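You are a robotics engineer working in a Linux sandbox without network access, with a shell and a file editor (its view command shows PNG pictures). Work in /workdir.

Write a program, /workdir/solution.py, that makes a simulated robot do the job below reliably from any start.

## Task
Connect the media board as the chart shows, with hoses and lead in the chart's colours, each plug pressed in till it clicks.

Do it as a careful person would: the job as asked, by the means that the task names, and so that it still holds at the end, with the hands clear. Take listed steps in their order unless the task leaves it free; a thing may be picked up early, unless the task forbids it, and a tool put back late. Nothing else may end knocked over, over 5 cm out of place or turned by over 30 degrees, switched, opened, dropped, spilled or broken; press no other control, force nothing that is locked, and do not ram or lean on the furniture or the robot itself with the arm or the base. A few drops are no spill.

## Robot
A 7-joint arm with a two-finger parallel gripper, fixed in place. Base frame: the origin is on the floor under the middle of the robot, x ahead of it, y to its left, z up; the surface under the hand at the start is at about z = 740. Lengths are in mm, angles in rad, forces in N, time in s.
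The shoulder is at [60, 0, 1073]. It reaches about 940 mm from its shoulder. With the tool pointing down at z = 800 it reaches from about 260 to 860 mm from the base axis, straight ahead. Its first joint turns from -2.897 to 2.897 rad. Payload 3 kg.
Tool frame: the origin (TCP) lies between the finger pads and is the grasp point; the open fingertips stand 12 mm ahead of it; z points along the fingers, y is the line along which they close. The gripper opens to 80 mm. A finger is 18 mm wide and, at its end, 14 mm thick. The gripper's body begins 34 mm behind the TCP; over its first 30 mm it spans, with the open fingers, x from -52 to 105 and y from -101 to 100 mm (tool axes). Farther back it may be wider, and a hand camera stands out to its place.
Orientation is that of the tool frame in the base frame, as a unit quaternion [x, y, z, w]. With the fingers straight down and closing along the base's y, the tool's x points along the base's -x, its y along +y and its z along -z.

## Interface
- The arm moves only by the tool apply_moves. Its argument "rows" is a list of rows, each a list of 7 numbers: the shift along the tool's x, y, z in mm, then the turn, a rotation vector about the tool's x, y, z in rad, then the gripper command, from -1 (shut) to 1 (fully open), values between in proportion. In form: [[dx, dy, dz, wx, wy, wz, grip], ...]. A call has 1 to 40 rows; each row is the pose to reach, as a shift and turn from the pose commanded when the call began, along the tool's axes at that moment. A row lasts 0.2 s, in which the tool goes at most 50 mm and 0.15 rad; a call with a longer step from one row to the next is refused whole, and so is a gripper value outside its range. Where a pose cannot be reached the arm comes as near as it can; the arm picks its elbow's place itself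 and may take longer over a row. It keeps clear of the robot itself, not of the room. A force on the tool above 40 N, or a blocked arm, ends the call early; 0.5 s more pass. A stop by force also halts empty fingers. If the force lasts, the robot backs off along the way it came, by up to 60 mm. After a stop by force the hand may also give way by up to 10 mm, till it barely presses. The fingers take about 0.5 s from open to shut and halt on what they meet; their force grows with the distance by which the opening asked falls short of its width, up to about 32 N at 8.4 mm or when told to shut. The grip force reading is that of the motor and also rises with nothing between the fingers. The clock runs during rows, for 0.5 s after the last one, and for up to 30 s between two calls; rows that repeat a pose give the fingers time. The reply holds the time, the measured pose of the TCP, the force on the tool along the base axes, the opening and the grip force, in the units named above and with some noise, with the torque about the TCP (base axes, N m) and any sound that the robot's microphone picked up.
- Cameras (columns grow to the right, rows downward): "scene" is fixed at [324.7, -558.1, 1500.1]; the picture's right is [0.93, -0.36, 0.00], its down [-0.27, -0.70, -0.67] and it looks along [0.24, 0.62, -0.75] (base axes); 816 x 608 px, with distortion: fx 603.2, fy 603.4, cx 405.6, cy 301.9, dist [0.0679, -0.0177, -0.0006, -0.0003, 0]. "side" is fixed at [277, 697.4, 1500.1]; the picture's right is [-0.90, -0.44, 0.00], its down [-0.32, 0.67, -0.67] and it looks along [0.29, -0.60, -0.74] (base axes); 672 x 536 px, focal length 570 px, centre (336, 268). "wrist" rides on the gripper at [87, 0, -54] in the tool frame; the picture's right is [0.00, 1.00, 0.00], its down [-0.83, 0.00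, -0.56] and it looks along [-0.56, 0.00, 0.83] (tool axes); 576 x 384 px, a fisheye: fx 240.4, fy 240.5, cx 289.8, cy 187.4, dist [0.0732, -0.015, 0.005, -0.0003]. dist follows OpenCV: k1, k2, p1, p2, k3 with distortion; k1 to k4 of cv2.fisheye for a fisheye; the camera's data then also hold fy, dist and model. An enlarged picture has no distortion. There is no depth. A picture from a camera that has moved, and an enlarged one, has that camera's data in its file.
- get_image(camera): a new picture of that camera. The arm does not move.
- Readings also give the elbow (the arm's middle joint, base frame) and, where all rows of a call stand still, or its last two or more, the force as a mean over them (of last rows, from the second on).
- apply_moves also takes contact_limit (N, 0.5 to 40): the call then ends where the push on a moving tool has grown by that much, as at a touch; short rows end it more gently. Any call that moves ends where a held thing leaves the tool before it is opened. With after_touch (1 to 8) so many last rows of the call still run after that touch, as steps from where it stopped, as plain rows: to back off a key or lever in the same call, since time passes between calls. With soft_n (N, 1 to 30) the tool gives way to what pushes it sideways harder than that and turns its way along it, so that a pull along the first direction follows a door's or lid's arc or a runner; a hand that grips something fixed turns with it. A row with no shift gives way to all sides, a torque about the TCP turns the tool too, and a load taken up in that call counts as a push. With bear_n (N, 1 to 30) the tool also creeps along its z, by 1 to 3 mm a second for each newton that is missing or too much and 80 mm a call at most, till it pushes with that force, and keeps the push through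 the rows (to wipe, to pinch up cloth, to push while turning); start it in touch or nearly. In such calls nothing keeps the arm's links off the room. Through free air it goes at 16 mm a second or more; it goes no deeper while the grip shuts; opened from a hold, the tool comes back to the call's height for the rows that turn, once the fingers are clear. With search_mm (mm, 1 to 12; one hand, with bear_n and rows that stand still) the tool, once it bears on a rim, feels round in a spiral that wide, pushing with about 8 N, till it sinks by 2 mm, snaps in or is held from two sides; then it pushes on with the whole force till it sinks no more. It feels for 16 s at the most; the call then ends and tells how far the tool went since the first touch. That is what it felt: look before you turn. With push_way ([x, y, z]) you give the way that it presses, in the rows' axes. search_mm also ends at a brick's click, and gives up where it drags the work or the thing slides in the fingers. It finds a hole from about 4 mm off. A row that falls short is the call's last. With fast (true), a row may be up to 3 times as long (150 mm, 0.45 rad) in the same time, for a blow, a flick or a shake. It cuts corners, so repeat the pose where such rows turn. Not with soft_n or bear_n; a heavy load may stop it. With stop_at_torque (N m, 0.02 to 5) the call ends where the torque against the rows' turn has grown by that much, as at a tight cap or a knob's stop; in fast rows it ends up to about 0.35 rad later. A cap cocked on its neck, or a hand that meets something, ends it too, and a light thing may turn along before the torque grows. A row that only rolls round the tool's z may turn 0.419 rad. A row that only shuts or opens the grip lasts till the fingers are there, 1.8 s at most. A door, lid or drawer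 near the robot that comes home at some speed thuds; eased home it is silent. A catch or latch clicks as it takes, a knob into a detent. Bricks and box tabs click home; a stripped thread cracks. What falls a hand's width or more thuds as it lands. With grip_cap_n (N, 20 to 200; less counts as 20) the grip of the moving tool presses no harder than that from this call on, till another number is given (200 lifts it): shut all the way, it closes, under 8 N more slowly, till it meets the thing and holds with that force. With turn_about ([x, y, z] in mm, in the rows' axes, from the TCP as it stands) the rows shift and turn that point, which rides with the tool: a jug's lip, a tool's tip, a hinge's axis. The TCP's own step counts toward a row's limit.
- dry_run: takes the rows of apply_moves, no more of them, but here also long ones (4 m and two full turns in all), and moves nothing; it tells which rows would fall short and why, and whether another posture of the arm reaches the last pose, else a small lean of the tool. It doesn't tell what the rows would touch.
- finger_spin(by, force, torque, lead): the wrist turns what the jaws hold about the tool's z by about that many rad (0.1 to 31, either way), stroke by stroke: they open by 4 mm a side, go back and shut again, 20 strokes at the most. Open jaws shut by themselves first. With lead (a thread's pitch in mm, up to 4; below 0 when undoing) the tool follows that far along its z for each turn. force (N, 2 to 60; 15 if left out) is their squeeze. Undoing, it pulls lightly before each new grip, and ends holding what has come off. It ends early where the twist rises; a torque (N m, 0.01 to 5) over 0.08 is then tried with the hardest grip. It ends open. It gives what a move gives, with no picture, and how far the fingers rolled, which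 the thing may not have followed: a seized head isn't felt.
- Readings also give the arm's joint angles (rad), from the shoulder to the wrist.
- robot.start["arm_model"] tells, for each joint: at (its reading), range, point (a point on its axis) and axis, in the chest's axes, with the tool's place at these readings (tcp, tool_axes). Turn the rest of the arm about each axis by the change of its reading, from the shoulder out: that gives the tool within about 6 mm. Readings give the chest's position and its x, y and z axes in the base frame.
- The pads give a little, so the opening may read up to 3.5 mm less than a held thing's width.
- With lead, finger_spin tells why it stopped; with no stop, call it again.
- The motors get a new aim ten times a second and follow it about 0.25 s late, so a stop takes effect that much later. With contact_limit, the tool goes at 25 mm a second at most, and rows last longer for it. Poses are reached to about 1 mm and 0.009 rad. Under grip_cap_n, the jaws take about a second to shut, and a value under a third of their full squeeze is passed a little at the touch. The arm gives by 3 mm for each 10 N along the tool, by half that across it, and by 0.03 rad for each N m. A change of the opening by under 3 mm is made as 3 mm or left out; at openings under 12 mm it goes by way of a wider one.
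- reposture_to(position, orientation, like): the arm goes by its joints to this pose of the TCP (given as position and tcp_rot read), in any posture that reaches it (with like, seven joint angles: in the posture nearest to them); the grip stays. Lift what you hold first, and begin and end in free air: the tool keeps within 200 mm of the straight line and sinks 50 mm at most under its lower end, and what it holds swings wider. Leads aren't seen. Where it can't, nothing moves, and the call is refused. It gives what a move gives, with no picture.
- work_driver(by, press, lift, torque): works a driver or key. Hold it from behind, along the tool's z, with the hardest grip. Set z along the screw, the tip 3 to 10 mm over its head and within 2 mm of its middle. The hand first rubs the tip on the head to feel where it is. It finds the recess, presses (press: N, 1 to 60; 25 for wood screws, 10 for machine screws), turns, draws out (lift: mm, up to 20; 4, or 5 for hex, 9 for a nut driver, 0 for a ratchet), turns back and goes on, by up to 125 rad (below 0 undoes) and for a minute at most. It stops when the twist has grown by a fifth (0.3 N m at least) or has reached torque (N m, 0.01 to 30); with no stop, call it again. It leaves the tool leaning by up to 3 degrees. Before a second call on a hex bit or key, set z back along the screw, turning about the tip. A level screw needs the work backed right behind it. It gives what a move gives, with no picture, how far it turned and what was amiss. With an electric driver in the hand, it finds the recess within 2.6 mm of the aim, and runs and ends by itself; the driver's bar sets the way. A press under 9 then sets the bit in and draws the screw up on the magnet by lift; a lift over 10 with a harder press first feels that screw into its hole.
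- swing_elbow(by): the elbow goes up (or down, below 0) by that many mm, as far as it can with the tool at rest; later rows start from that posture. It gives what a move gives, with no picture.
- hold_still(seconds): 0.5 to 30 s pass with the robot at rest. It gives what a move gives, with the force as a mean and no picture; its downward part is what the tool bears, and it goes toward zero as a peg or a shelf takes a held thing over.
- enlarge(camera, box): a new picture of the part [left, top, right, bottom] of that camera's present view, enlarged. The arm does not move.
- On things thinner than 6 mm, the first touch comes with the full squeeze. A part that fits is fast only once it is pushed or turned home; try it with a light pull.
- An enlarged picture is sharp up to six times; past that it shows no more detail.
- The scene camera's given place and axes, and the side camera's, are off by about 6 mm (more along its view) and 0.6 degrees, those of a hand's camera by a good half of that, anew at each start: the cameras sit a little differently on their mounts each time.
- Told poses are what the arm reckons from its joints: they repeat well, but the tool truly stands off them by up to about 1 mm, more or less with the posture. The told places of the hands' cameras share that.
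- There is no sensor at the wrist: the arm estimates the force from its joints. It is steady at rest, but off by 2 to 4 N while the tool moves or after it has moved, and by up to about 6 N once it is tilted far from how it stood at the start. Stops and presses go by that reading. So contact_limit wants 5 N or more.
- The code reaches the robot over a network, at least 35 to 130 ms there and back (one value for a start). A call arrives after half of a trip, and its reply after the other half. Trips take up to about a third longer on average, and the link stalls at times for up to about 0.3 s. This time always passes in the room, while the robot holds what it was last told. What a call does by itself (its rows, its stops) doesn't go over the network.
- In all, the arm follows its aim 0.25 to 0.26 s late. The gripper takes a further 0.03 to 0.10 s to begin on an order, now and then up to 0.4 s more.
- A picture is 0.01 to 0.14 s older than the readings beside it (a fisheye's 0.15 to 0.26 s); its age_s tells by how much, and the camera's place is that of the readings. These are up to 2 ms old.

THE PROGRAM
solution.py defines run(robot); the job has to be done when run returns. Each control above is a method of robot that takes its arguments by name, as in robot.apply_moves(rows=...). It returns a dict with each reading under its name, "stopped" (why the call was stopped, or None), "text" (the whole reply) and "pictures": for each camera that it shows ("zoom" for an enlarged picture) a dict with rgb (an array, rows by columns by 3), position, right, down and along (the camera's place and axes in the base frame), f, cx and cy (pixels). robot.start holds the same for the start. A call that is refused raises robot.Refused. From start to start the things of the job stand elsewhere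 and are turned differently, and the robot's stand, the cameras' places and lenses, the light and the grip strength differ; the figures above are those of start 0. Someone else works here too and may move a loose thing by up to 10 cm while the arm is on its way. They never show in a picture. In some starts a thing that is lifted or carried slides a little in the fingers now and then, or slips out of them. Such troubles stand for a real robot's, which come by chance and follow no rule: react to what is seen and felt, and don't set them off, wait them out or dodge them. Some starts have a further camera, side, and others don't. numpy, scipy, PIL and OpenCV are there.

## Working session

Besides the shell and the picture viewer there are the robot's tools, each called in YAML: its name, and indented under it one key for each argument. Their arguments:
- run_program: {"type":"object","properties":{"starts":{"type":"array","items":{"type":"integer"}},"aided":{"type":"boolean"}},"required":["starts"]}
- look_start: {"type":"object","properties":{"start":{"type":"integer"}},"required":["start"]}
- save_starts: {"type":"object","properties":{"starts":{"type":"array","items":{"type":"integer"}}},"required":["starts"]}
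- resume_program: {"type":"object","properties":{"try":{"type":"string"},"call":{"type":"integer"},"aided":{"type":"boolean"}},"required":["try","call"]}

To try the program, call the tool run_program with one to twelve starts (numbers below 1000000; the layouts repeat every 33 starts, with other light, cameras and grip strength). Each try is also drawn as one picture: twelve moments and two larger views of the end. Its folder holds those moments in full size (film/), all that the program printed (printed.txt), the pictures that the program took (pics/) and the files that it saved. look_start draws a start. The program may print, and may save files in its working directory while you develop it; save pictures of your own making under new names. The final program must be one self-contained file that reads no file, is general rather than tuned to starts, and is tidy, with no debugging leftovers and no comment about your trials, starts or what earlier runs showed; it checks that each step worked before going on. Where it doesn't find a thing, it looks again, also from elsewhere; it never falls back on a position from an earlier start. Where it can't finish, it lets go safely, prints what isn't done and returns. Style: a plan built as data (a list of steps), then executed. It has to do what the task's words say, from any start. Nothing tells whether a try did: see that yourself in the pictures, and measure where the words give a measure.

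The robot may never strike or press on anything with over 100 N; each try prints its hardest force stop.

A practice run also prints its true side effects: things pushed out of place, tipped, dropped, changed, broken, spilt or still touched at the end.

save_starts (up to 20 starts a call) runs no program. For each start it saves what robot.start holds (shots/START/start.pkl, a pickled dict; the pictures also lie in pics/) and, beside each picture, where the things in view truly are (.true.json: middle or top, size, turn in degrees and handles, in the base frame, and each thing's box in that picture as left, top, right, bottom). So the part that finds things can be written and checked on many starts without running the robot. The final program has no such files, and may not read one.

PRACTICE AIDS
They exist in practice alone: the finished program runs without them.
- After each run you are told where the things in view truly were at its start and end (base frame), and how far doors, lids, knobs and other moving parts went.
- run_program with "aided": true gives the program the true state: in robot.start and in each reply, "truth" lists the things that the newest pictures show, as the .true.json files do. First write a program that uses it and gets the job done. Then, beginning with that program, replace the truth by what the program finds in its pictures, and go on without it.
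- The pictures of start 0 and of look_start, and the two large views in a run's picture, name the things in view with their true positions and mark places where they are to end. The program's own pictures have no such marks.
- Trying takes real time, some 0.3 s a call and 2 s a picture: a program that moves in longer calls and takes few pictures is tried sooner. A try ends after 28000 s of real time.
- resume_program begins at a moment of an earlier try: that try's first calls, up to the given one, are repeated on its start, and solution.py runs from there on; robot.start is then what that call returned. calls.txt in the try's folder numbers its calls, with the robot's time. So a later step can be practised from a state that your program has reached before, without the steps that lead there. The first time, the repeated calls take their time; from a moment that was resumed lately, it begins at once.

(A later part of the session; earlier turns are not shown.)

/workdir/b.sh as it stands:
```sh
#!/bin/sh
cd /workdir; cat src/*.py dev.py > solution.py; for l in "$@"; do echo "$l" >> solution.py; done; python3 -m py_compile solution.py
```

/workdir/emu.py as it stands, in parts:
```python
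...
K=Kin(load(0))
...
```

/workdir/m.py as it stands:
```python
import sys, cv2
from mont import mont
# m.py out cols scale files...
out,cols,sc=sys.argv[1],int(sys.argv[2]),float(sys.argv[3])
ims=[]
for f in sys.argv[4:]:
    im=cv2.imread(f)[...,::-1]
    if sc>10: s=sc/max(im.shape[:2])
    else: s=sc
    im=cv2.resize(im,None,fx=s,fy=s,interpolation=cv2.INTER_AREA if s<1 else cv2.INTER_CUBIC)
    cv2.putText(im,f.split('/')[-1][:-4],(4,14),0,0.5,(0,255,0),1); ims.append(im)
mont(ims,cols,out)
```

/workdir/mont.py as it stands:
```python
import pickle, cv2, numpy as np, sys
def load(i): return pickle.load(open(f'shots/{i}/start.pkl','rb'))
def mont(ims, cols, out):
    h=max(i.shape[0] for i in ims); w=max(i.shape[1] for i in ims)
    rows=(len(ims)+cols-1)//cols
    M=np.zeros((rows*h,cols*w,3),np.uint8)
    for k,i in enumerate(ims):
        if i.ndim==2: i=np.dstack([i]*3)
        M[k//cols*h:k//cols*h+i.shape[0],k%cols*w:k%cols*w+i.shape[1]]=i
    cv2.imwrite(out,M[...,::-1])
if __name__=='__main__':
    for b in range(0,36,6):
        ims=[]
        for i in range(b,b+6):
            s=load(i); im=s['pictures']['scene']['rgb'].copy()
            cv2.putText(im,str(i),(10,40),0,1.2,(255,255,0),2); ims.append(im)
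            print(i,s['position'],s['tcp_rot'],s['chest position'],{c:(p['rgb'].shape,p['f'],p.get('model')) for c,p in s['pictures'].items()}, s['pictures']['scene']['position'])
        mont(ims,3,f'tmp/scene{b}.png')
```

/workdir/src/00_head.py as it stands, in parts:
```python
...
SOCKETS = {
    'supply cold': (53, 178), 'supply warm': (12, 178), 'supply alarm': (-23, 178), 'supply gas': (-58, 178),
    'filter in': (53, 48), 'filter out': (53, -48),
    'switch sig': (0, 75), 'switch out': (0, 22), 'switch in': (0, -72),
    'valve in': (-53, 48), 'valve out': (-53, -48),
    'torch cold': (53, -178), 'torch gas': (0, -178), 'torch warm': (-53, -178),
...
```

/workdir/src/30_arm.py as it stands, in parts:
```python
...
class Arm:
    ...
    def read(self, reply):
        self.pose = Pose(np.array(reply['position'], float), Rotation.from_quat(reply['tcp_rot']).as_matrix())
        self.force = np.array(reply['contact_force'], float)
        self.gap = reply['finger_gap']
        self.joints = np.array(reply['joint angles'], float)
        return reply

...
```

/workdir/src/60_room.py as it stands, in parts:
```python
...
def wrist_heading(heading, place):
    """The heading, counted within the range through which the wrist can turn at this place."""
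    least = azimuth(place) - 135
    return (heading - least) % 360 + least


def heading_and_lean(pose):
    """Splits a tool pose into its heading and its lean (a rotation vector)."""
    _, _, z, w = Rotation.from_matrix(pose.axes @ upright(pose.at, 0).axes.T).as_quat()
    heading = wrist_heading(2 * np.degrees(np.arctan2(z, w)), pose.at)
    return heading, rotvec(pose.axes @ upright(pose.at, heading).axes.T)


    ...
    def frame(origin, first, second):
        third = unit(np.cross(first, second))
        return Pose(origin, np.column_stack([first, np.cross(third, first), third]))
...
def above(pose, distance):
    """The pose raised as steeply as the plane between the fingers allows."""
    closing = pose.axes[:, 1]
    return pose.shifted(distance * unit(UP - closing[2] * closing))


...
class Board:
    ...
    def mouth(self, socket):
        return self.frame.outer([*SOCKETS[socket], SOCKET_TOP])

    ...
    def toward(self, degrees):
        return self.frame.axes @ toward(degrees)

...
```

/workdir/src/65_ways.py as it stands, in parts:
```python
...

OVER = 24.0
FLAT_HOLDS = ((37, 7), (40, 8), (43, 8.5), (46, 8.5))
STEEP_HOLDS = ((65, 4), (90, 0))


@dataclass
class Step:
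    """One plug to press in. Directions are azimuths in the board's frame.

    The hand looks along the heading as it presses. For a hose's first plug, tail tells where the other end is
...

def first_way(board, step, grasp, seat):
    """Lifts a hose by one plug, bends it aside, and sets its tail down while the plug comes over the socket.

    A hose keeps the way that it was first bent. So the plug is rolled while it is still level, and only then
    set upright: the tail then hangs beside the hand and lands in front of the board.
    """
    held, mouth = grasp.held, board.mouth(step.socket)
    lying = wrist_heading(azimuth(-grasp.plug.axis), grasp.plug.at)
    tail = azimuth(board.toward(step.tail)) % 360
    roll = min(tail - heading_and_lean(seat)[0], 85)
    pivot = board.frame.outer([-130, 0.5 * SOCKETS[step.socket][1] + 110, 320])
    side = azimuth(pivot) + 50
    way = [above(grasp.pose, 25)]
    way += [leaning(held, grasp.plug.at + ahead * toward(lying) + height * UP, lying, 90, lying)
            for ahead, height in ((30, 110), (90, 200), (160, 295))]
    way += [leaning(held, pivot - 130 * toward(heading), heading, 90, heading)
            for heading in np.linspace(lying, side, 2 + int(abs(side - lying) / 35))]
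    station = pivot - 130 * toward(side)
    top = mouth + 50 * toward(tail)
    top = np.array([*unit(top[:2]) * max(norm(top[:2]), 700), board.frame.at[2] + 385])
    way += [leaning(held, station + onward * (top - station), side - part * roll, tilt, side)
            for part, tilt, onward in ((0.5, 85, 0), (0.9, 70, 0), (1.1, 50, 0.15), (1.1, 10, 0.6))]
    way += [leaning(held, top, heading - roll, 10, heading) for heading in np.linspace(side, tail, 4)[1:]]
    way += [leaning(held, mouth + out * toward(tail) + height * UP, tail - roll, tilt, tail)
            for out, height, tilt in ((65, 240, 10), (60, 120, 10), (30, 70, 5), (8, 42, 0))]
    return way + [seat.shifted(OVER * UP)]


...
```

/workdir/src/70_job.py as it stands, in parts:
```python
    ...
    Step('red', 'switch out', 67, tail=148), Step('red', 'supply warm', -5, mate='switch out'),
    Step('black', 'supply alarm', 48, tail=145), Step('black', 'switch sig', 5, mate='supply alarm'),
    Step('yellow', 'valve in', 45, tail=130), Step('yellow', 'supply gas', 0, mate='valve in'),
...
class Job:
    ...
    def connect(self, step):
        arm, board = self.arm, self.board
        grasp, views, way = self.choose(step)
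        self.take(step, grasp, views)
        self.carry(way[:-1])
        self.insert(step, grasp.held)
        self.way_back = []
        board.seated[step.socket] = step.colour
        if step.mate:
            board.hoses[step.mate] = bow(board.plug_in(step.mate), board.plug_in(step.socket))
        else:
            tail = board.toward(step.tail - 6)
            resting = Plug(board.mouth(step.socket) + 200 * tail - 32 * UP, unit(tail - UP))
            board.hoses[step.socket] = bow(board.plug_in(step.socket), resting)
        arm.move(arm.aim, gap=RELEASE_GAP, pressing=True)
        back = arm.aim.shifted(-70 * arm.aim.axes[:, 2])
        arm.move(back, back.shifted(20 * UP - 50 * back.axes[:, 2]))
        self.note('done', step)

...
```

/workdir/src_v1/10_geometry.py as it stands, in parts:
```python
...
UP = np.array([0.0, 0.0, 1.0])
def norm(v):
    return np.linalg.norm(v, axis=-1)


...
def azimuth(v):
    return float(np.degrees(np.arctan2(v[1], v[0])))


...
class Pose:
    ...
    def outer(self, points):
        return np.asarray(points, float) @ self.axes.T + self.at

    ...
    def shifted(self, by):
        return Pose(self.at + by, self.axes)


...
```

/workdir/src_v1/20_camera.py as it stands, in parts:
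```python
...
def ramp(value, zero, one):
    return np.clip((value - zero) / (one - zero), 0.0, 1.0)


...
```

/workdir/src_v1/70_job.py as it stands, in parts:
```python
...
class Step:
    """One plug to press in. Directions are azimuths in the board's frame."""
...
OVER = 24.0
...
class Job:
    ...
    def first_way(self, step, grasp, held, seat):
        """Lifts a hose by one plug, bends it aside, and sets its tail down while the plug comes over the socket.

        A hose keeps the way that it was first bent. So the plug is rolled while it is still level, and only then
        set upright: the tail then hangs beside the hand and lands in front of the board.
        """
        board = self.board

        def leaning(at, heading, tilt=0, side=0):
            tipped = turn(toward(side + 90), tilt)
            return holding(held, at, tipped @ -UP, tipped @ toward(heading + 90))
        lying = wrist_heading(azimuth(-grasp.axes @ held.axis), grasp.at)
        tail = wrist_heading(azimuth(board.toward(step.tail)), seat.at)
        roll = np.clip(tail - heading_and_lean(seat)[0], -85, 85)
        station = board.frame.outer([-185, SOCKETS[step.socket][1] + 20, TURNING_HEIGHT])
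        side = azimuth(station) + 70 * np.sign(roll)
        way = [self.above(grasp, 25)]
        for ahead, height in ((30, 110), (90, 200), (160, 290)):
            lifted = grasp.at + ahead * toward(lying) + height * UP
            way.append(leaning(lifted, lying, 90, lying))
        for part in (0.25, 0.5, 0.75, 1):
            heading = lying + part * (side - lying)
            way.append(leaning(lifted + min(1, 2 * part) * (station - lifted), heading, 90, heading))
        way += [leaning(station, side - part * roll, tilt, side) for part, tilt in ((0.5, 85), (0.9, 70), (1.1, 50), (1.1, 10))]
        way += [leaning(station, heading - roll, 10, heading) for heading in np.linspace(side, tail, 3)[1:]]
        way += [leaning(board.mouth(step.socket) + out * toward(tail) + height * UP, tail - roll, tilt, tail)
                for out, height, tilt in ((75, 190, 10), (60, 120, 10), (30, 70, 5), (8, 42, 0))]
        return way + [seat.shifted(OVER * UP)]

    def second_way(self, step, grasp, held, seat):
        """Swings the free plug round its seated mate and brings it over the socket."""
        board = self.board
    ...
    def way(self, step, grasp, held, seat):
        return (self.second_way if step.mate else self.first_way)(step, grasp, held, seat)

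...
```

View /workdir/tmp/a.png

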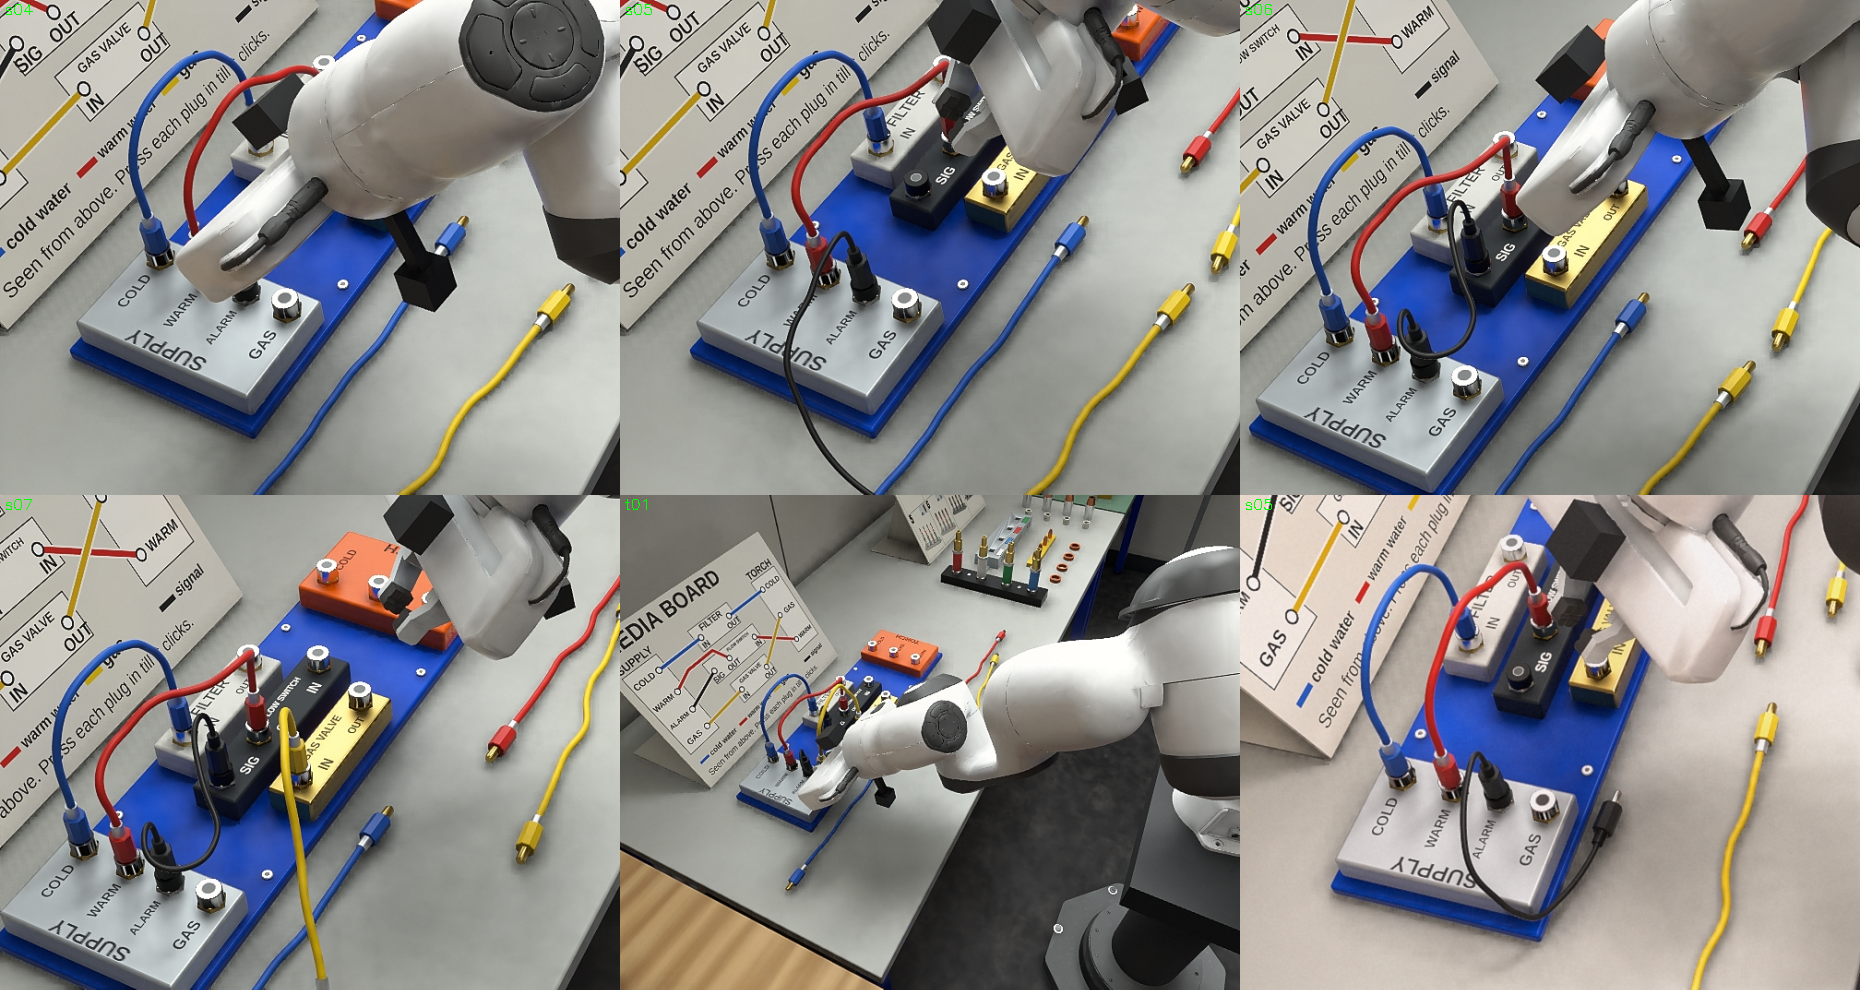

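View /workdir/runs/021_start0/crops.png

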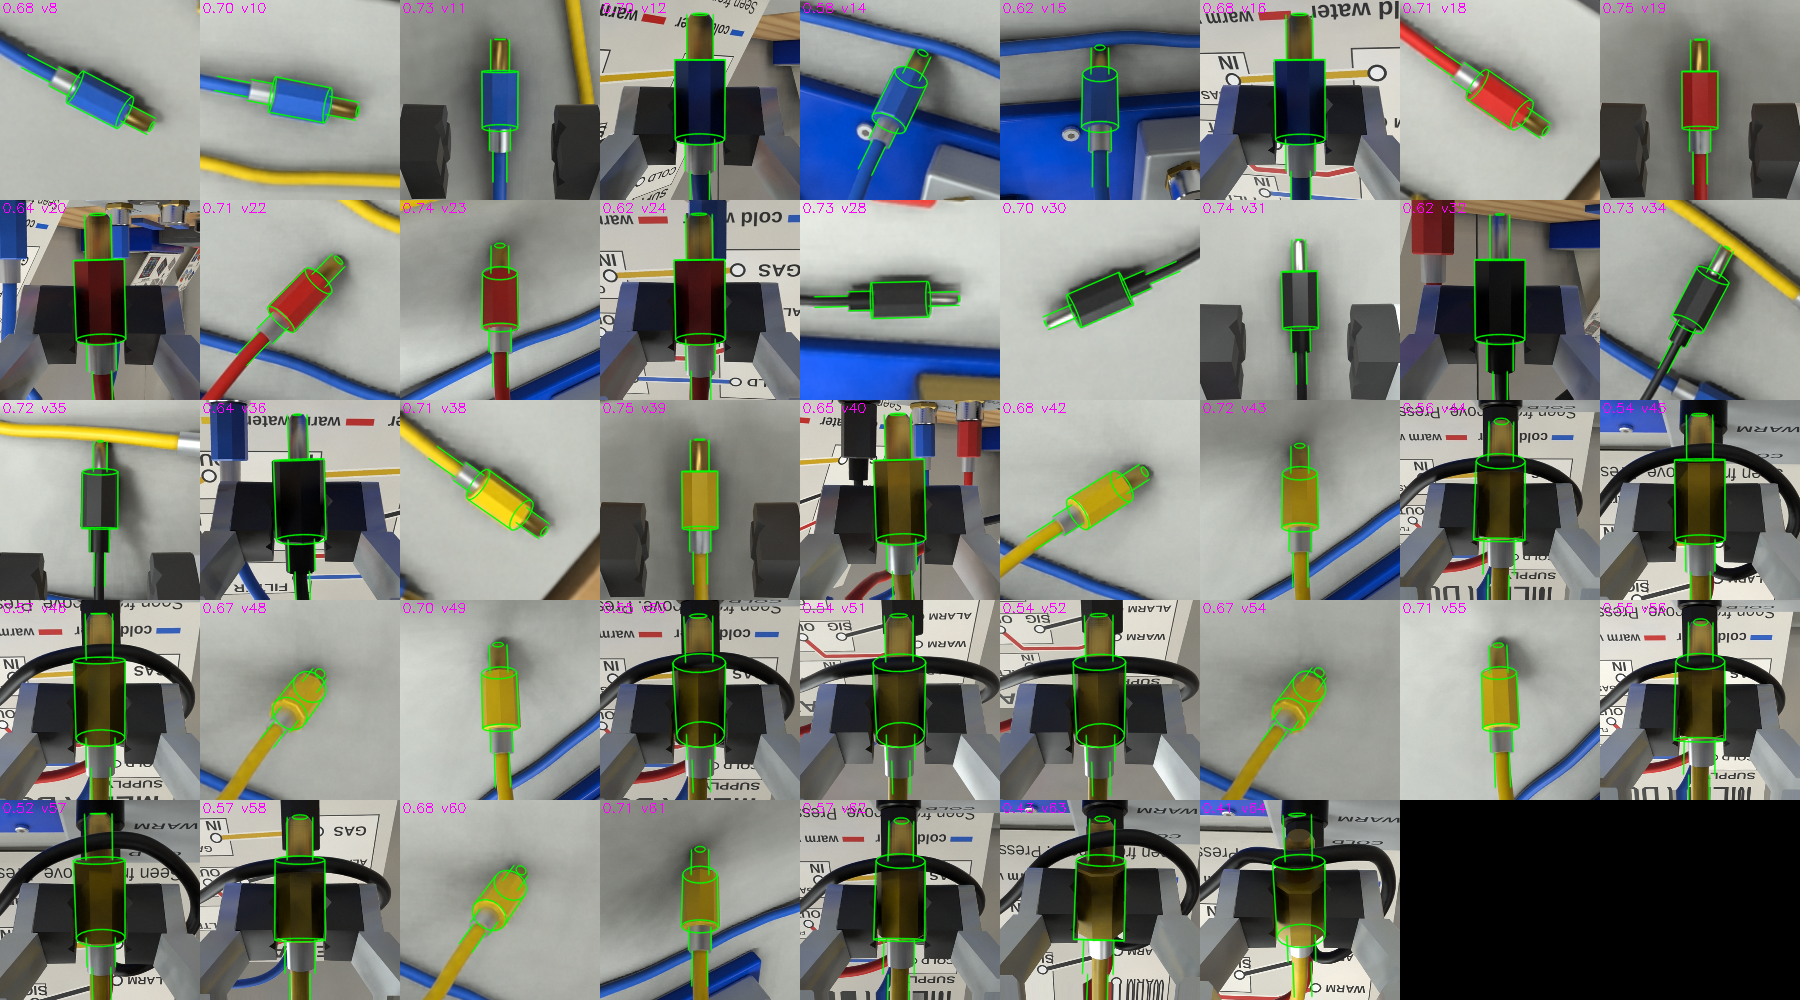

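```bash
cd /workdir && cat t12.py emu.py; grep DONE runs/021_start13/log.txt
```

```text
from emu import *
import multiprocessing as mp
def ev(c):
    txt=''; B=Board(Pose(np.array([*c,740.]),np.eye(3))); none=np.zeros((0,3))
    for step in PLAN:
        if step.mate: cur=B.hoses[step.mate]; P=[Plug(cur[-1]+22*unit(cur[-1]-cur[-2]),unit(cur[-1]-cur[-2]))]
        else: P=[Plug(B.frame.outer([x,y,7.5]),toward(a)) for x,y,a in ([(-110,340,90),(-260,50,-90),(-260,350,90)] if SOCKETS[step.socket][1]>0 and step.colour!='black' else [(-110,-380,-90),(-260,-60,90),(-260,-390,-90)])]
        txt+='\n%s %-12s'%(c,step.socket)
        for p in P:
            t=time.time(); g=grasps(B,step,p,none)[0]; seat=seats(B,step,g.held)[0]; w=(second_way if step.mate else first_way)(B,step,g,seat)+[seat]
            az=azimuth(p.at); s=upright(p.at*[.87,.87,0]+985*UP,az); q=K.ik(s.at,s.axes,[np.radians(az),.3,0,1.9,0,.9,0])[0][0]
            Q=follow(q,paced([*route(B,s,above(g.pose,70)),g.pose,*w],40,.15)); W=paced(w,15,.15)
            txt+=' | %s m%.1f q3 %.1f q5 %.1f cl %d hose %d'%('BAD' if Q[:,7].max()>3e-3 else 'ok ',np.minimum(Q[:,:7]-K.lo,K.hi-Q[:,:7]).min(),abs(Q[:,2]).max(),abs(Q[:,4]).max(),min(min(B.clearance(x,15)) for x in W[:-3]),min(99,*(B.hose_clearance(x,15,step.mate) for x in W)))
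            if step.mate: txt+=' g %d slant %d cost %d ghose %d'%(heading_and_lean(g.pose)[0],np.degrees(np.arcsin(g.held.axis[0]))+.5,g.cost,B.hose_clearance(g.pose,26))
        txt+=' seat h %d %s'%(heading_and_lean(seat)[0]+.5,np.round(B.clearance(seat,22)))
        B.seated[step.socket]=1
        if step.mate: B.hoses[step.mate]=bow(B.plug_in(step.mate),B.plug_in(step.socket))
        else: tail=toward(step.tail-6); B.hoses[step.socket]=bow(B.plug_in(step.socket),Plug(B.mouth(step.socket)+200*tail-32*UP,unit(tail-UP)))
    return txt
if __name__=='__main__':
    for r in mp.Pool(2).imap(ev,[(695,40),(695,240),(795,40),(795,190)]): print(r)
from lib import *
from kin import Kin
K=Kin(load(0))
def follow(q,poses,L=1000,lam=1e-4,pull=0,q0=None):
    out=[]
    for p in poses:
        for _ in range(6):
            x,R,P,A=K.fk(q); e=np.r_[(p.at-x[0])/L,rotvec(p.axes@R[0].T)]
            J=np.concatenate([np.cross(A[0],x[0]-P[0])/L,A[0]],1).T
            Ji=J.T@np.linalg.inv(J@J.T+lam*np.eye(6)); dq=Ji@e
            if pull: dq+=pull*(np.eye(7)-Ji@J)@(q0-q)
            q=np.clip(q+dq*min(1,.3/(abs(dq).max()+1e-9)),K.lo,K.hi)
            if norm(e)<1e-3 and not pull: break
        out.append(np.r_[q,norm(e)])
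    return np.array(out)
if __name__=='__main__':
    B=Board(lb('013_start0')); held=fingertip_hold(43,8.5)
    def P(p,h,tilt,az):
        T=turn(toward(az+90),tilt); return holding(held,B.frame.outer(p),T@-UP,T@toward(h+90))
    g=np.array([-107.6,341.8,6.7]); l=toward(-92); C=np.array([-220,100,290.]); A=60
    segs=[[P(g+30*UP,-92,90,-92),P(g+30*l+110*UP,-92,90,-92),P(g+90*l+200*UP,-92,90,-92),P(g+160*l+280*UP,-92,90,-92)],[P(C,-40,90,-40),P(C,A,90,A)]]+[[P(C,A-r,tl,A)] for r,tl in ((40,85),(75,70),(90,50),(90,25),(90,0))]+[[P([-100,80,230],53,0,0)]]
    for kw in [{},dict(pull=.002,q0=np.array([0,-.23,0,2.26,0,1.1,0]))]:
        p=P(g,-92,90,-92); q=follow(np.array([0.3,1.,0.3,1.6,1.2,0.5,1.]),[p,p])[-1,:7]; print(kw)
        for s in segs:
            q=follow(q,paced([p,*s],20,.07),**kw)[-1,:7]; p=s[-1]; print(q.round(1))
 82.0 DONE filter in wall 138 call 56
108.2 DONE supply cold wall 179 call 79
149.3 DONE switch out wall 246 call 102
177.0 DONE supply warm wall 294 call 126
228.9 DONE supply alarm wall 387 call 156
```

```bash
cd /workdir && python3 - <<'E'
import re
s=open('src/65_ways.py').read()
old=s[s.index("    top = mouth + 50 * toward(tail)"):s.index("    return way + [seat.shifted(OVER * UP)]\n\n\ndef second_way")]
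new='''    if step.colour == 'black':
        top, *landing = [mouth + out * board.toward(185) + height * UP for out, height in LEAD_LANDING]
    else:
        top, *landing = [mouth + out * toward(tail) + height * UP for out, height in HOSE_LANDING]
        top[:2] *= max(1, 700 / norm(top[:2]))
    way += [leaning(held, station + onward * (top - station), side - part * roll, tilt, side)
            for part, tilt, onward in ((0.5, 85, 0), (0.9, 70, 0), (1.1, 50, 0.15), (1.1, 10, 0.6))]
    way += [leaning(held, top, heading - roll, 10, heading) for heading in np.linspace(side, tail, 4)[1:]]
    way += [leaning(held, place, tail - roll, 10 * ramp(place[2] - mouth[2], 42, 100), tail) for place in landing]
'''
s=s.replace(old,new)
s=s.replace("STEEP_HOLDS = ((65, 4), (90, 0))\n","""STEEP_HOLDS = ((65, 4), (90, 0))
# The last stretch of a first plug's way, as distances from and heights over the socket. A stiff hose sets its
# tail down by itself; the limp lead's tail is set down on the open bench and trailed from there.
HOSE_LANDING = ((50, 333), (65, 240), (60, 120), (30, 70), (8, 42))
LEAD_LANDING = ((170, 275), (195, 215), (195, 165), (145, 140), (80, 100), (30, 65), (8, 42))
""")
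open('src/65_ways.py','w').write(s)
s=open('src/70_job.py').read()
s=s.replace("Step('black', 'supply alarm', 48, tail=145), Step('black', 'switch sig', 5, mate='supply alarm'),","Step('black', 'switch sig', 5, tail=90), Step('black', 'supply alarm', -20, mate='switch sig'),")
s=s.replace("""            tail = board.toward(step.tail - 6)
""","""            tail = board.toward(168 if step.colour == 'black' else step.tail - 6)
""")
open('src/70_job.py','w').write(s)
s=open('t12.py').read()
s=s.replace("tail=toward(step.tail-6)","tail=toward(168 if step.colour=='black' else step.tail-6)").replace("        for p in P:\n","        for p in P:\n            if len(sys.argv)>1 and step.colour not in sys.argv: continue\n").replace("        txt+=' seat h","        if len(sys.argv)==1 or step.colour in sys.argv: txt+=' seat h")
open('t12.py','w').write(s)
E
python3 t12.py black | grep "sig\|alarm"; ./b.sh MAXTR=2 "RESUME=('021_start0',4,121)"
```

```text
(695, 40) switch sig   | BAD m0.0 q3 0.6 q5 2.4 cl 22 hose 1 | BAD m0.0 q3 0.6 q5 2.4 cl 22 hose 1 | BAD m0.0 q3 0.7 q5 2.4 cl 22 hose 1 seat h 5 [ 7. 22.]
(695, 40) supply alarm | ok  m0.4 q3 0.9 q5 0.9 cl 22 hose 24 g 10 slant 40 cost 18 ghose 0 seat h -19 [ 7. 22.]
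(695, 240) switch sig   | ok  m0.0 q3 0.4 q5 1.9 cl 22 hose 1 | BAD m0.0 q3 0.5 q5 1.9 cl 22 hose 1 | ok  m0.1 q3 0.8 q5 2.0 cl 22 hose 1 seat h 5 [ 7. 22.]
(695, 240) supply alarm | ok  m0.6 q3 0.8 q5 0.8 cl 22 hose 24 g 10 slant 40 cost 18 ghose 0 seat h -19 [ 7. 22.]
(795, 40) switch sig   | ok  m0.1 q3 0.2 q5 2.0 cl 22 hose 1 | ok  m0.2 q3 0.3 q5 2.0 cl 22 hose 1 | ok  m0.2 q3 0.3 q5 2.0 cl 22 hose 1 seat h 5 [ 7. 22.]
(795, 40) supply alarm | ok  m0.7 q3 0.7 q5 0.6 cl 22 hose 24 g 10 slant 40 cost 18 ghose 0 seat h -19 [ 7. 22.]
(795, 190) switch sig   | ok  m0.4 q3 0.2 q5 1.5 cl 22 hose 1 | ok  m0.4 q3 0.3 q5 1.6 cl 22 hose 1 | ok  m0.4 q3 0.4 q5 1.7 cl 22 hose 1 seat h 5 [ 7. 22.]
(795, 190) supply alarm | ok  m0.6 q3 0.7 q5 0.6 cl 22 hose 24 g 10 slant 40 cost 18 ghose 0 seat h -19 [ 7. 22.]
```

```bash
cd /workdir && python3 - <<'E'
s=open('src/65_ways.py').read()
s=s.replace("""    way += [leaning(held, place, tail - roll, 10 * ramp(place[2] - mouth[2], 42, 100), tail) for place in landing]
""","""    for place in landing:
        aloft = ramp(place[2] - mouth[2], 50, 120)
        way.append(leaning(held, place, final + aloft * (tail - roll - final), 10 * aloft, tail))
""").replace("""    roll = min(tail - heading_and_lean(seat)[0], 85)
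""","""    final = heading_and_lean(seat)[0]
    roll = min(tail - final, 85)
""")
open('src/65_ways.py','w').write(s)
s=open('src/70_job.py').read()
s=s.replace("'switch sig', 5, tail=90","'switch sig', 5, tail=145")
open('src/70_job.py','w').write(s)
E
python3 t12.py black | grep "sig\|alarm"; ./b.sh MAXTR=2 "RESUME=('021_start0',4,121)"
```

```text
(695, 40) switch sig   | BAD m0.0 q3 2.6 q5 1.4 cl 22 hose 1 | BAD m0.0 q3 2.6 q5 1.2 cl 22 hose 1 | BAD m0.0 q3 2.6 q5 1.9 cl 22 hose 1 seat h 5 [ 7. 22.]
(695, 40) supply alarm | ok  m0.4 q3 0.9 q5 0.9 cl 22 hose 24 g 10 slant 40 cost 18 ghose 0 seat h -19 [ 7. 22.]
(695, 240) switch sig   | BAD m0.0 q3 2.4 q5 1.3 cl 22 hose 1 | BAD m0.0 q3 2.4 q5 1.7 cl 22 hose 1 | BAD m0.0 q3 2.3 q5 1.6 cl 22 hose 1 seat h 5 [ 7. 22.]
(695, 240) supply alarm | ok  m0.6 q3 0.8 q5 0.8 cl 22 hose 24 g 10 slant 40 cost 18 ghose 0 seat h -19 [ 7. 22.]
(795, 40) switch sig   | BAD m0.0 q3 2.6 q5 1.2 cl 22 hose 1 | BAD m0.0 q3 2.6 q5 1.2 cl 22 hose 1 | BAD m0.0 q3 2.6 q5 1.6 cl 22 hose 1 seat h 5 [ 7. 22.]
(795, 40) supply alarm | ok  m0.7 q3 0.7 q5 0.6 cl 22 hose 24 g 10 slant 40 cost 18 ghose 0 seat h -19 [ 7. 22.]
(795, 190) switch sig   | ok  m0.1 q3 0.2 q5 2.1 cl 22 hose 1 | ok  m0.1 q3 0.3 q5 2.1 cl 22 hose 1 | ok  m0.1 q3 0.4 q5 2.3 cl 22 hose 1 seat h 5 [ 7. 22.]
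(795, 190) supply alarm | ok  m0.6 q3 0.7 q5 0.6 cl 22 hose 24 g 10 slant 40 cost 18 ghose 0 seat h -19 [ 7. 22.]
```

```bash
cd /workdir && python3 - <<'E'
s=open('src/65_ways.py').read()
old=s[s.index("    if step.colour == 'black':\n        top"):s.index("    way += [leaning(held, station + onward")]
s=s.replace(old,'''    top = mouth + 50 * toward(tail) + 333 * UP
    top[:2] *= max(1, 700 / norm(top[:2]))
''')
s=s.replace("""    for place in landing:
        aloft = ramp(place[2] - mouth[2], 50, 120)
        way.append(leaning(held, place, final""","""    approach, landing = (board.toward(185), LEAD_LANDING) if step.colour == 'black' else (toward(tail), HOSE_LANDING)
    for out, height in landing:
        aloft = ramp(height, 50, 120)
        way.append(leaning(held, mouth + out * approach + height * UP, final""")
s=s.replace("((50, 333), (65","((65").replace("((170, 275), (195, 215),","((170, 320), (195, 230),")
open('src/65_ways.py','w').write(s)
E
python3 t12.py black | grep "sig\|alarm"; ./b.sh MAXTR=2 "RESUME=('021_start0',4,121)"
```

```text
(695, 40) switch sig   | ok  m0.0 q3 0.4 q5 2.8 cl 22 hose 0 | ok  m0.1 q3 0.5 q5 2.7 cl 22 hose 1 | BAD m0.0 q3 0.7 q5 2.9 cl 22 hose 1 seat h 5 [ 7. 22.]
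(695, 40) supply alarm | ok  m0.4 q3 0.9 q5 0.9 cl 22 hose 24 g 10 slant 40 cost 18 ghose 0 seat h -19 [ 7. 22.]
(695, 240) switch sig   | BAD m0.0 q3 0.7 q5 2.9 cl 22 hose 1 | BAD m0.0 q3 0.5 q5 2.9 cl 22 hose 1 | ok  m0.1 q3 2.3 q5 1.6 cl 22 hose 1 seat h 5 [ 7. 22.]
(695, 240) supply alarm | ok  m0.6 q3 0.8 q5 0.8 cl 22 hose 24 g 10 slant 40 cost 18 ghose 0 seat h -19 [ 7. 22.]
(795, 40) switch sig   | ok  m0.2 q3 0.8 q5 2.6 cl 22 hose 1 | BAD m0.0 q3 1.1 q5 1.4 cl 22 hose 1 | BAD m0.0 q3 1.1 q5 1.6 cl 22 hose 1 seat h 5 [ 7. 22.]
(795, 40) supply alarm | ok  m0.7 q3 0.7 q5 0.6 cl 22 hose 24 g 10 slant 40 cost 18 ghose 0 seat h -19 [ 7. 22.]
(795, 190) switch sig   | ok  m0.0 q3 2.0 q5 1.8 cl 22 hose 0 | ok  m0.3 q3 1.8 q5 1.4 cl 22 hose 1 | ok  m0.3 q3 1.7 q5 1.5 cl 22 hose 1 seat h 5 [ 7. 22.]
(795, 190) supply alarm | ok  m0.6 q3 0.7 q5 0.6 cl 22 hose 24 g 10 slant 40 cost 18 ghose 0 seat h -19 [ 7. 22.]
```

```bash
cd /workdir && python3 - <<'E'
s=open('src/65_ways.py').read()
s=s[:s.index("# The last stretch")]+s[s.index("\n\n@dataclass\nclass Step"):]
old=s[s.index("def first_way"):s.index("def second_way")]
new='''def hose_landing(board, step, held, seat, side):
    """Turns a hanging hose to the step's side and lowers it: being stiff, it sets its tail down by itself."""
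    mouth, final = board.mouth(step.socket), heading_and_lean(seat)[0]
    tail = azimuth(board.toward(step.tail)) % 360
    roll = min(tail - final, ROLL)
    top = mouth + 50 * toward(tail) + 333 * UP
    top[:2] *= max(1, 700 / norm(top[:2]))
    way = [leaning(held, top, heading - roll, 10, heading) for heading in np.linspace(side, tail, 4)]
    return way + [leaning(held, mouth + out * toward(tail) + height * UP, tail - roll, tilt, tail)
                  for out, height, tilt in ((65, 240, 10), (60, 120, 10), (30, 70, 5), (8, 42, 0))]


def lead_landing(board, step, held, seat, side):
    """Sets the tail of the limp lead down on the open bench, and trails it from there to the socket."""
    mouth, final = board.mouth(step.socket), heading_and_lean(seat)[0]
    return [leaning(held, mouth + out * board.toward(step.tail + 15) + height * UP, final + 25 * part, 35 * part, final + 70 * part)
            for out, height, part in ((170, 275, 1), (195, 215, 1), (195, 165, 1), (145, 140, 1), (80, 100, 1),
                                      (30, 65, 0.6), (8, 42, 0.2))]


def first_way(board, step, grasp, seat):
    """Lifts a hose by one plug, bends it aside, and sets its tail down while the plug comes over the socket.

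    A hose keeps the way that it was first bent. So the plug is rolled while it is still level, and only then
    set upright: the tail then hangs beside the hand and lands in front of the board.
    """
    held = grasp.held
    lying = wrist_heading(azimuth(-grasp.plug.axis), grasp.plug.at)
    pivot = board.frame.outer([-130, 0.5 * SOCKETS[step.socket][1] + 110, 320])
    side = azimuth(pivot) + 50
    station = pivot - 130 * toward(side)
    landing = (lead_landing if step.colour == 'black' else hose_landing)(board, step, held, seat, side)
    way = [above(grasp.pose, 25)]
    way += [leaning(held, grasp.plug.at + ahead * toward(lying) + height * UP, lying, 90, lying)
            for ahead, height in ((30, 110), (90, 200), (160, 295))]
    way += [leaning(held, pivot - 130 * toward(heading), heading, 90, heading)
            for heading in np.linspace(lying, side, 2 + int(abs(side - lying) / 35))]
    way += [leaning(held, station + onward * (landing[0].at - station), side - part * ROLL, tilt, side)
            for part, tilt, onward in ((0.5, 85, 0), (0.9, 70, 0), (1.1, 50, 0.15), (1.1, 20, 0.5))]
    return way + landing + [seat.shifted(OVER * UP)]


'''
s=s.replace(old,new).replace("OVER = 24.0\n","OVER = 24.0\nROLL = 85.0\n")
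open('src/65_ways.py','w').write(s)
E
python3 t12.py black | grep "sig\|alarm"; ./b.sh MAXTR=2 "RESUME=('021_start0',4,121)"
```

```text
(695, 40) switch sig   | BAD m0.0 q3 0.7 q5 1.4 cl 22 hose 0 | ok  m0.0 q3 0.6 q5 1.2 cl 22 hose 0 | BAD m0.0 q3 0.8 q5 1.9 cl 22 hose 0 seat h 5 [ 7. 22.]
(695, 40) supply alarm | ok  m0.4 q3 0.9 q5 0.9 cl 22 hose 24 g 10 slant 40 cost 18 ghose 0 seat h -19 [ 7. 22.]
(695, 240) switch sig   | BAD m0.0 q3 0.4 q5 1.8 cl 22 hose 0 | ok  m0.2 q3 0.8 q5 1.7 cl 22 hose 0 | ok  m0.0 q3 0.8 q5 1.9 cl 22 hose 0 seat h 5 [ 7. 22.]
(695, 240) supply alarm | ok  m0.6 q3 0.8 q5 0.8 cl 22 hose 24 g 10 slant 40 cost 18 ghose 0 seat h -19 [ 7. 22.]
(795, 40) switch sig   | ok  m0.3 q3 0.3 q5 1.2 cl 22 hose 0 | ok  m0.3 q3 0.4 q5 1.2 cl 22 hose 0 | ok  m0.3 q3 0.4 q5 1.6 cl 22 hose 0 seat h 5 [ 7. 22.]
(795, 40) supply alarm | ok  m0.7 q3 0.7 q5 0.6 cl 22 hose 24 g 10 slant 40 cost 18 ghose 0 seat h -19 [ 7. 22.]
(795, 190) switch sig   | ok  m0.4 q3 0.5 q5 1.2 cl 22 hose 0 | ok  m0.4 q3 0.5 q5 1.4 cl 22 hose 0 | ok  m0.5 q3 0.4 q5 1.5 cl 22 hose 0 seat h 5 [ 7. 22.]
(795, 190) supply alarm | ok  m0.6 q3 0.7 q5 0.6 cl 22 hose 24 g 10 slant 40 cost 18 ghose 0 seat h -19 [ 7. 22.]
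```

```bash
cd /workdir && sed -i "s/'switch sig', 5, tail=145/'switch sig', 5, tail=172/; s/board.toward(168 if step.colour == 'black' else step.tail - 6)/board.toward(step.tail - 6)/" src/70_job.py && python3 - <<'E'
s=open('t12.py').read()
s=s.replace("168 if step.colour=='black' else step.tail-6","step.tail-6")
s=s.replace("            if step.mate: txt+=' g %d","            M=np.minimum(Q[:,:7]-K.lo,K.hi-Q[:,:7]); i,j=np.unravel_index(M.argmin(),M.shape)\n            if M.min()<.15: txt+=' [j%d=%.1f at %d/%d]'%(j+1,Q[i,j],i,len(Q))\n            if step.mate: txt+=' g %d")
s=s.replace("if __name__=='__main__':\n","if __name__=='__main__':\n    print(K.lo,K.hi)\n")
open('t12.py','w').write(s)
E
python3 t12.py black | grep "sig\|alarm\|^\["
```

```text
[-2.86 -1.73 -2.86  0.1  -2.86 -0.58 -3.65] [2.86 1.73 2.86 3.04 2.86 3.12 2.08]
(695, 40) switch sig   | ok  m0.0 q3 0.7 q5 1.4 cl 22 hose 0 [j6=-0.6 at 68/69] | ok  m0.0 q3 0.6 q5 1.2 cl 22 hose 0 [j6=-0.5 at 87/88] | BAD m0.0 q3 0.8 q5 1.9 cl 22 hose 0 [j6=-0.6 at 70/71] seat h 5 [ 7. 22.]
(695, 40) supply alarm | ok  m0.4 q3 0.9 q5 1.0 cl 22 hose 24 g 8 slant 40 cost 17 ghose 0 seat h -19 [ 7. 22.]
(695, 240) switch sig   | BAD m0.0 q3 0.5 q5 1.8 cl 22 hose 0 [j7=2.1 at 63/64] | ok  m0.2 q3 0.8 q5 1.7 cl 22 hose 0 | BAD m0.0 q3 0.8 q5 1.9 cl 22 hose 0 [j7=2.1 at 64/65] seat h 5 [ 7. 22.]
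(695, 240) supply alarm | ok  m0.7 q3 0.8 q5 0.8 cl 22 hose 24 g 8 slant 40 cost 17 ghose 0 seat h -19 [ 7. 22.]
(795, 40) switch sig   | ok  m0.3 q3 0.2 q5 1.2 cl 22 hose 0 | ok  m0.3 q3 0.3 q5 1.2 cl 22 hose 0 | ok  m0.3 q3 0.3 q5 1.6 cl 22 hose 0 seat h 5 [ 7. 22.]
(795, 40) supply alarm | ok  m0.7 q3 0.7 q5 0.6 cl 22 hose 24 g 8 slant 40 cost 17 ghose 0 seat h -19 [ 7. 22.]
(795, 190) switch sig   | ok  m0.4 q3 0.5 q5 1.2 cl 22 hose 0 | ok  m0.4 q3 0.5 q5 1.4 cl 22 hose 0 | ok  m0.5 q3 0.4 q5 1.5 cl 22 hose 0 seat h 5 [ 7. 22.]
(795, 190) supply alarm | ok  m0.6 q3 0.7 q5 0.6 cl 22 hose 24 g 8 slant 40 cost 17 ghose 0 seat h -19 [ 7. 22.]
```

```bash
cd /workdir && ./b.sh MAXTR=2 "RESUME=('021_start0',4,121)"
```

```text
(no output)
```

resume_program:
  try: "021_start0"
  call: 121

```text
start 0: the program ran to its end; ended at 252 s after 52 calls; force stops 0; side effects: mb blue1 b is still touched; picture: runs/022_start0/film.png
truly, at the start (base frame, mm): blue hose middle [487.0, -148.0, 744.0]; blue hose plug middle [492.0, 1.0, 747.0], turned 177.0 degrees; blue hose plug middle [482.0, -298.0, 747.0], turned 176.0 degrees; blue hose middle [633.0, 284.0, 744.0]; blue hose plug middle [637.0, 433.0, 747.0], turned 177.0 degrees; blue hose plug middle [629.0, 134.0, 747.0], turned 177.0 degrees; red hose middle [484.0, 300.0, 744.0]; red hose plug middle [497.0, 449.0, 747.0], turned 177.0 degrees; red hose plug middle [472.0, 151.0, 747.0], turned 176.0 degrees; red hose middle [576.0, -144.0, 744.0]; red hose plug middle [581.0, 6.0, 747.0], turned -180.0 degrees; red hose plug middle [571.0, -293.0, 747.0], turned 179.0 degrees; yellow hose middle [547.0, 308.0, 744.0]; yellow hose plug middle [567.0, 456.0, 747.0], turned 173.0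 degrees; yellow hose plug middle [527.0, 160.0, 747.0], turned 172.0 degrees; yellow hose middle [534.0, -55.0, 744.0]
truly, at the end (base frame, mm): blue hose middle [797.0, 207.0, 879.0]; blue hose plug middle [798.0, 138.0, 803.0], turned 53.0 degrees; blue hose plug middle [797.0, 268.0, 803.0], turned -147.0 degrees; blue hose middle [633.0, 284.0, 744.0]; blue hose plug middle [637.0, 433.0, 747.0], turned 175.0 degrees; blue hose plug middle [630.0, 134.0, 747.0], turned 179.0 degrees; red hose middle [750.0, 193.0, 875.0]; red hose plug middle [745.0, 112.0, 803.0], turned 66.0 degrees; red hose plug middle [756.0, 268.0, 803.0], turned -141.0 degrees; red hose middle [574.0, -144.0, 744.0]; red hose plug middle [581.0, 6.0, 747.0], turned 178.0 degrees; red hose plug middle [571.0, -293.0, 747.0], turned -179.0 degrees; yellow hose middle [547.0, 308.0, 744.0]; yellow hose plug middle [567.0, 456.0, 747.0], turned 173.0 degrees; yellow hose plug middle [527.0, 160.0, 747.0], turned 172.0 degrees; yellow hose middle [534.0, -55.0, 744.0]
solution.py:1017: RuntimeWarning: invalid value encountered in arcsin
  self.note('near', round(near, 2), round(grasp.cost), round(heading_and_lean(grasp.pose)[0]), np.degrees(np.arcsin(grasp.held.axis[0])))
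supply alarm: a move ended early (stopped in row 4: the force on the tool changed by as much as was asked; the commanded pose now lies on the row's line, as far along as the tool got).
supply alarm: a move ended early (stopped in row 4: the force on the tool changed by as much as was asked; the commanded pose now lies on the row's line, as far along as the tool got).
```

```bash
cd /workdir && cat > lg.sh <<'E'
#!/bin/sh
cut -c1-200 /workdir/runs/$1/log.txt | grep -v "press 7\|press 18\|^  *File\|^    \|^$\|During hand\|Traceback"
E
chmod +x lg.sh; ./lg.sh 022_start0; python3 m.py tmp/a.png 2 800 runs/022_start0/s05.png runs/022_start0/crops.png
```

```text
174.5 board [745.   90.9 740. ] [ 1.8 -0.8  5.2]
179.2  plugs black [0, 1] 
179.2 costs []
184.0  plugs black [2, 3] 0.74 [-107.6  -78.2    6.5] 99 2 | 0.58 [-116.9  -74.    17.3] 57 -40 | 0.43 [-111.   -93.6    9.1] -93 -14
184.0 costs [7, 7, 7, 7, 8, 8]
190.0  plugs black [2, 3, 4] 0.74 [-108.   -78.7    7.2] 97 0
190.0 near 0.66 7 -123 39.99999999995999
195.0  down err [-0.7  0.3  1.4] [-4.2  0.1  5. ] [] [-0.1  0.8 -0.1  1.8  1.   1.2  0.5]
219.0  held v5 fit 0.69 tip along 0.3 n 1.0 y 1.0 pitch 1.8 gap 13.9 [ 0.6  0.8 -0.4  2.  -0.4 -0.3  0.7]
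219.0 seat 5 [-0. -0.] [ 6.6 22. ] 6.0
225.3  press 22 [  0.    0.1 -13.1] [-2.  -2.1 13.8] 13.9 ['heard: snap']
228.8 DONE switch sig wall 203 call 150
233.2  plugs black [6, 7] 0.67 [-140.1   42.5    8.1] -128 -7 | 0.49 [-118.5   72.7    8.4] 56 -9 | 0.46 [-129.3   67.3    8.5] -147 -8 | 0.40 [-143.6   46.    22.5] 0 -60
233.2 costs []
236.6  plugs black [6, 7, 8] 0.70 [-140.1   42.4    8.2] -129 -7
236.6 near 0.65 73 51 nan
   !! 239.6 apply_moves stopped in row 4: the force on the tool changed by as much as was asked; the commanded pose now lies on the row's line, as far along as the tool got ["stopped in row 4: the for
239.6 TROUBLE supply alarm a move ended early (stopped in row 4: the force on the tool changed by as much as was asked; the commanded pose now lies on the row's line, as far along as the tool got) 26.
245.5  plugs black [9, 10] 0.67 [-140.1   42.5    8.3] -128 -6 | 0.42 [-143.4   46.4   22.3] 1 -60
245.5 costs []
248.8  plugs black [9, 10, 11] 0.70 [-140.1   42.5    8.4] -129 -7
248.8 near 0.66 98 51 nan
   !! 251.7 apply_moves stopped in row 4: the force on the tool changed by as much as was asked; the commanded pose now lies on the row's line, as far along as the tool got ["stopped in row 4: the for
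251.7 TROUBLE supply alarm a move ended early (stopped in row 4: the force on the tool changed by as much as was asked; the commanded pose now lies on the row's line, as far along as the tool got) 26.
le: a move ended early (stopped in row 4: the force on the tool changed by as much as was asked; the commanded pose now lies on the row's line, as far along as the tool got)
RuntimeError: enough
```

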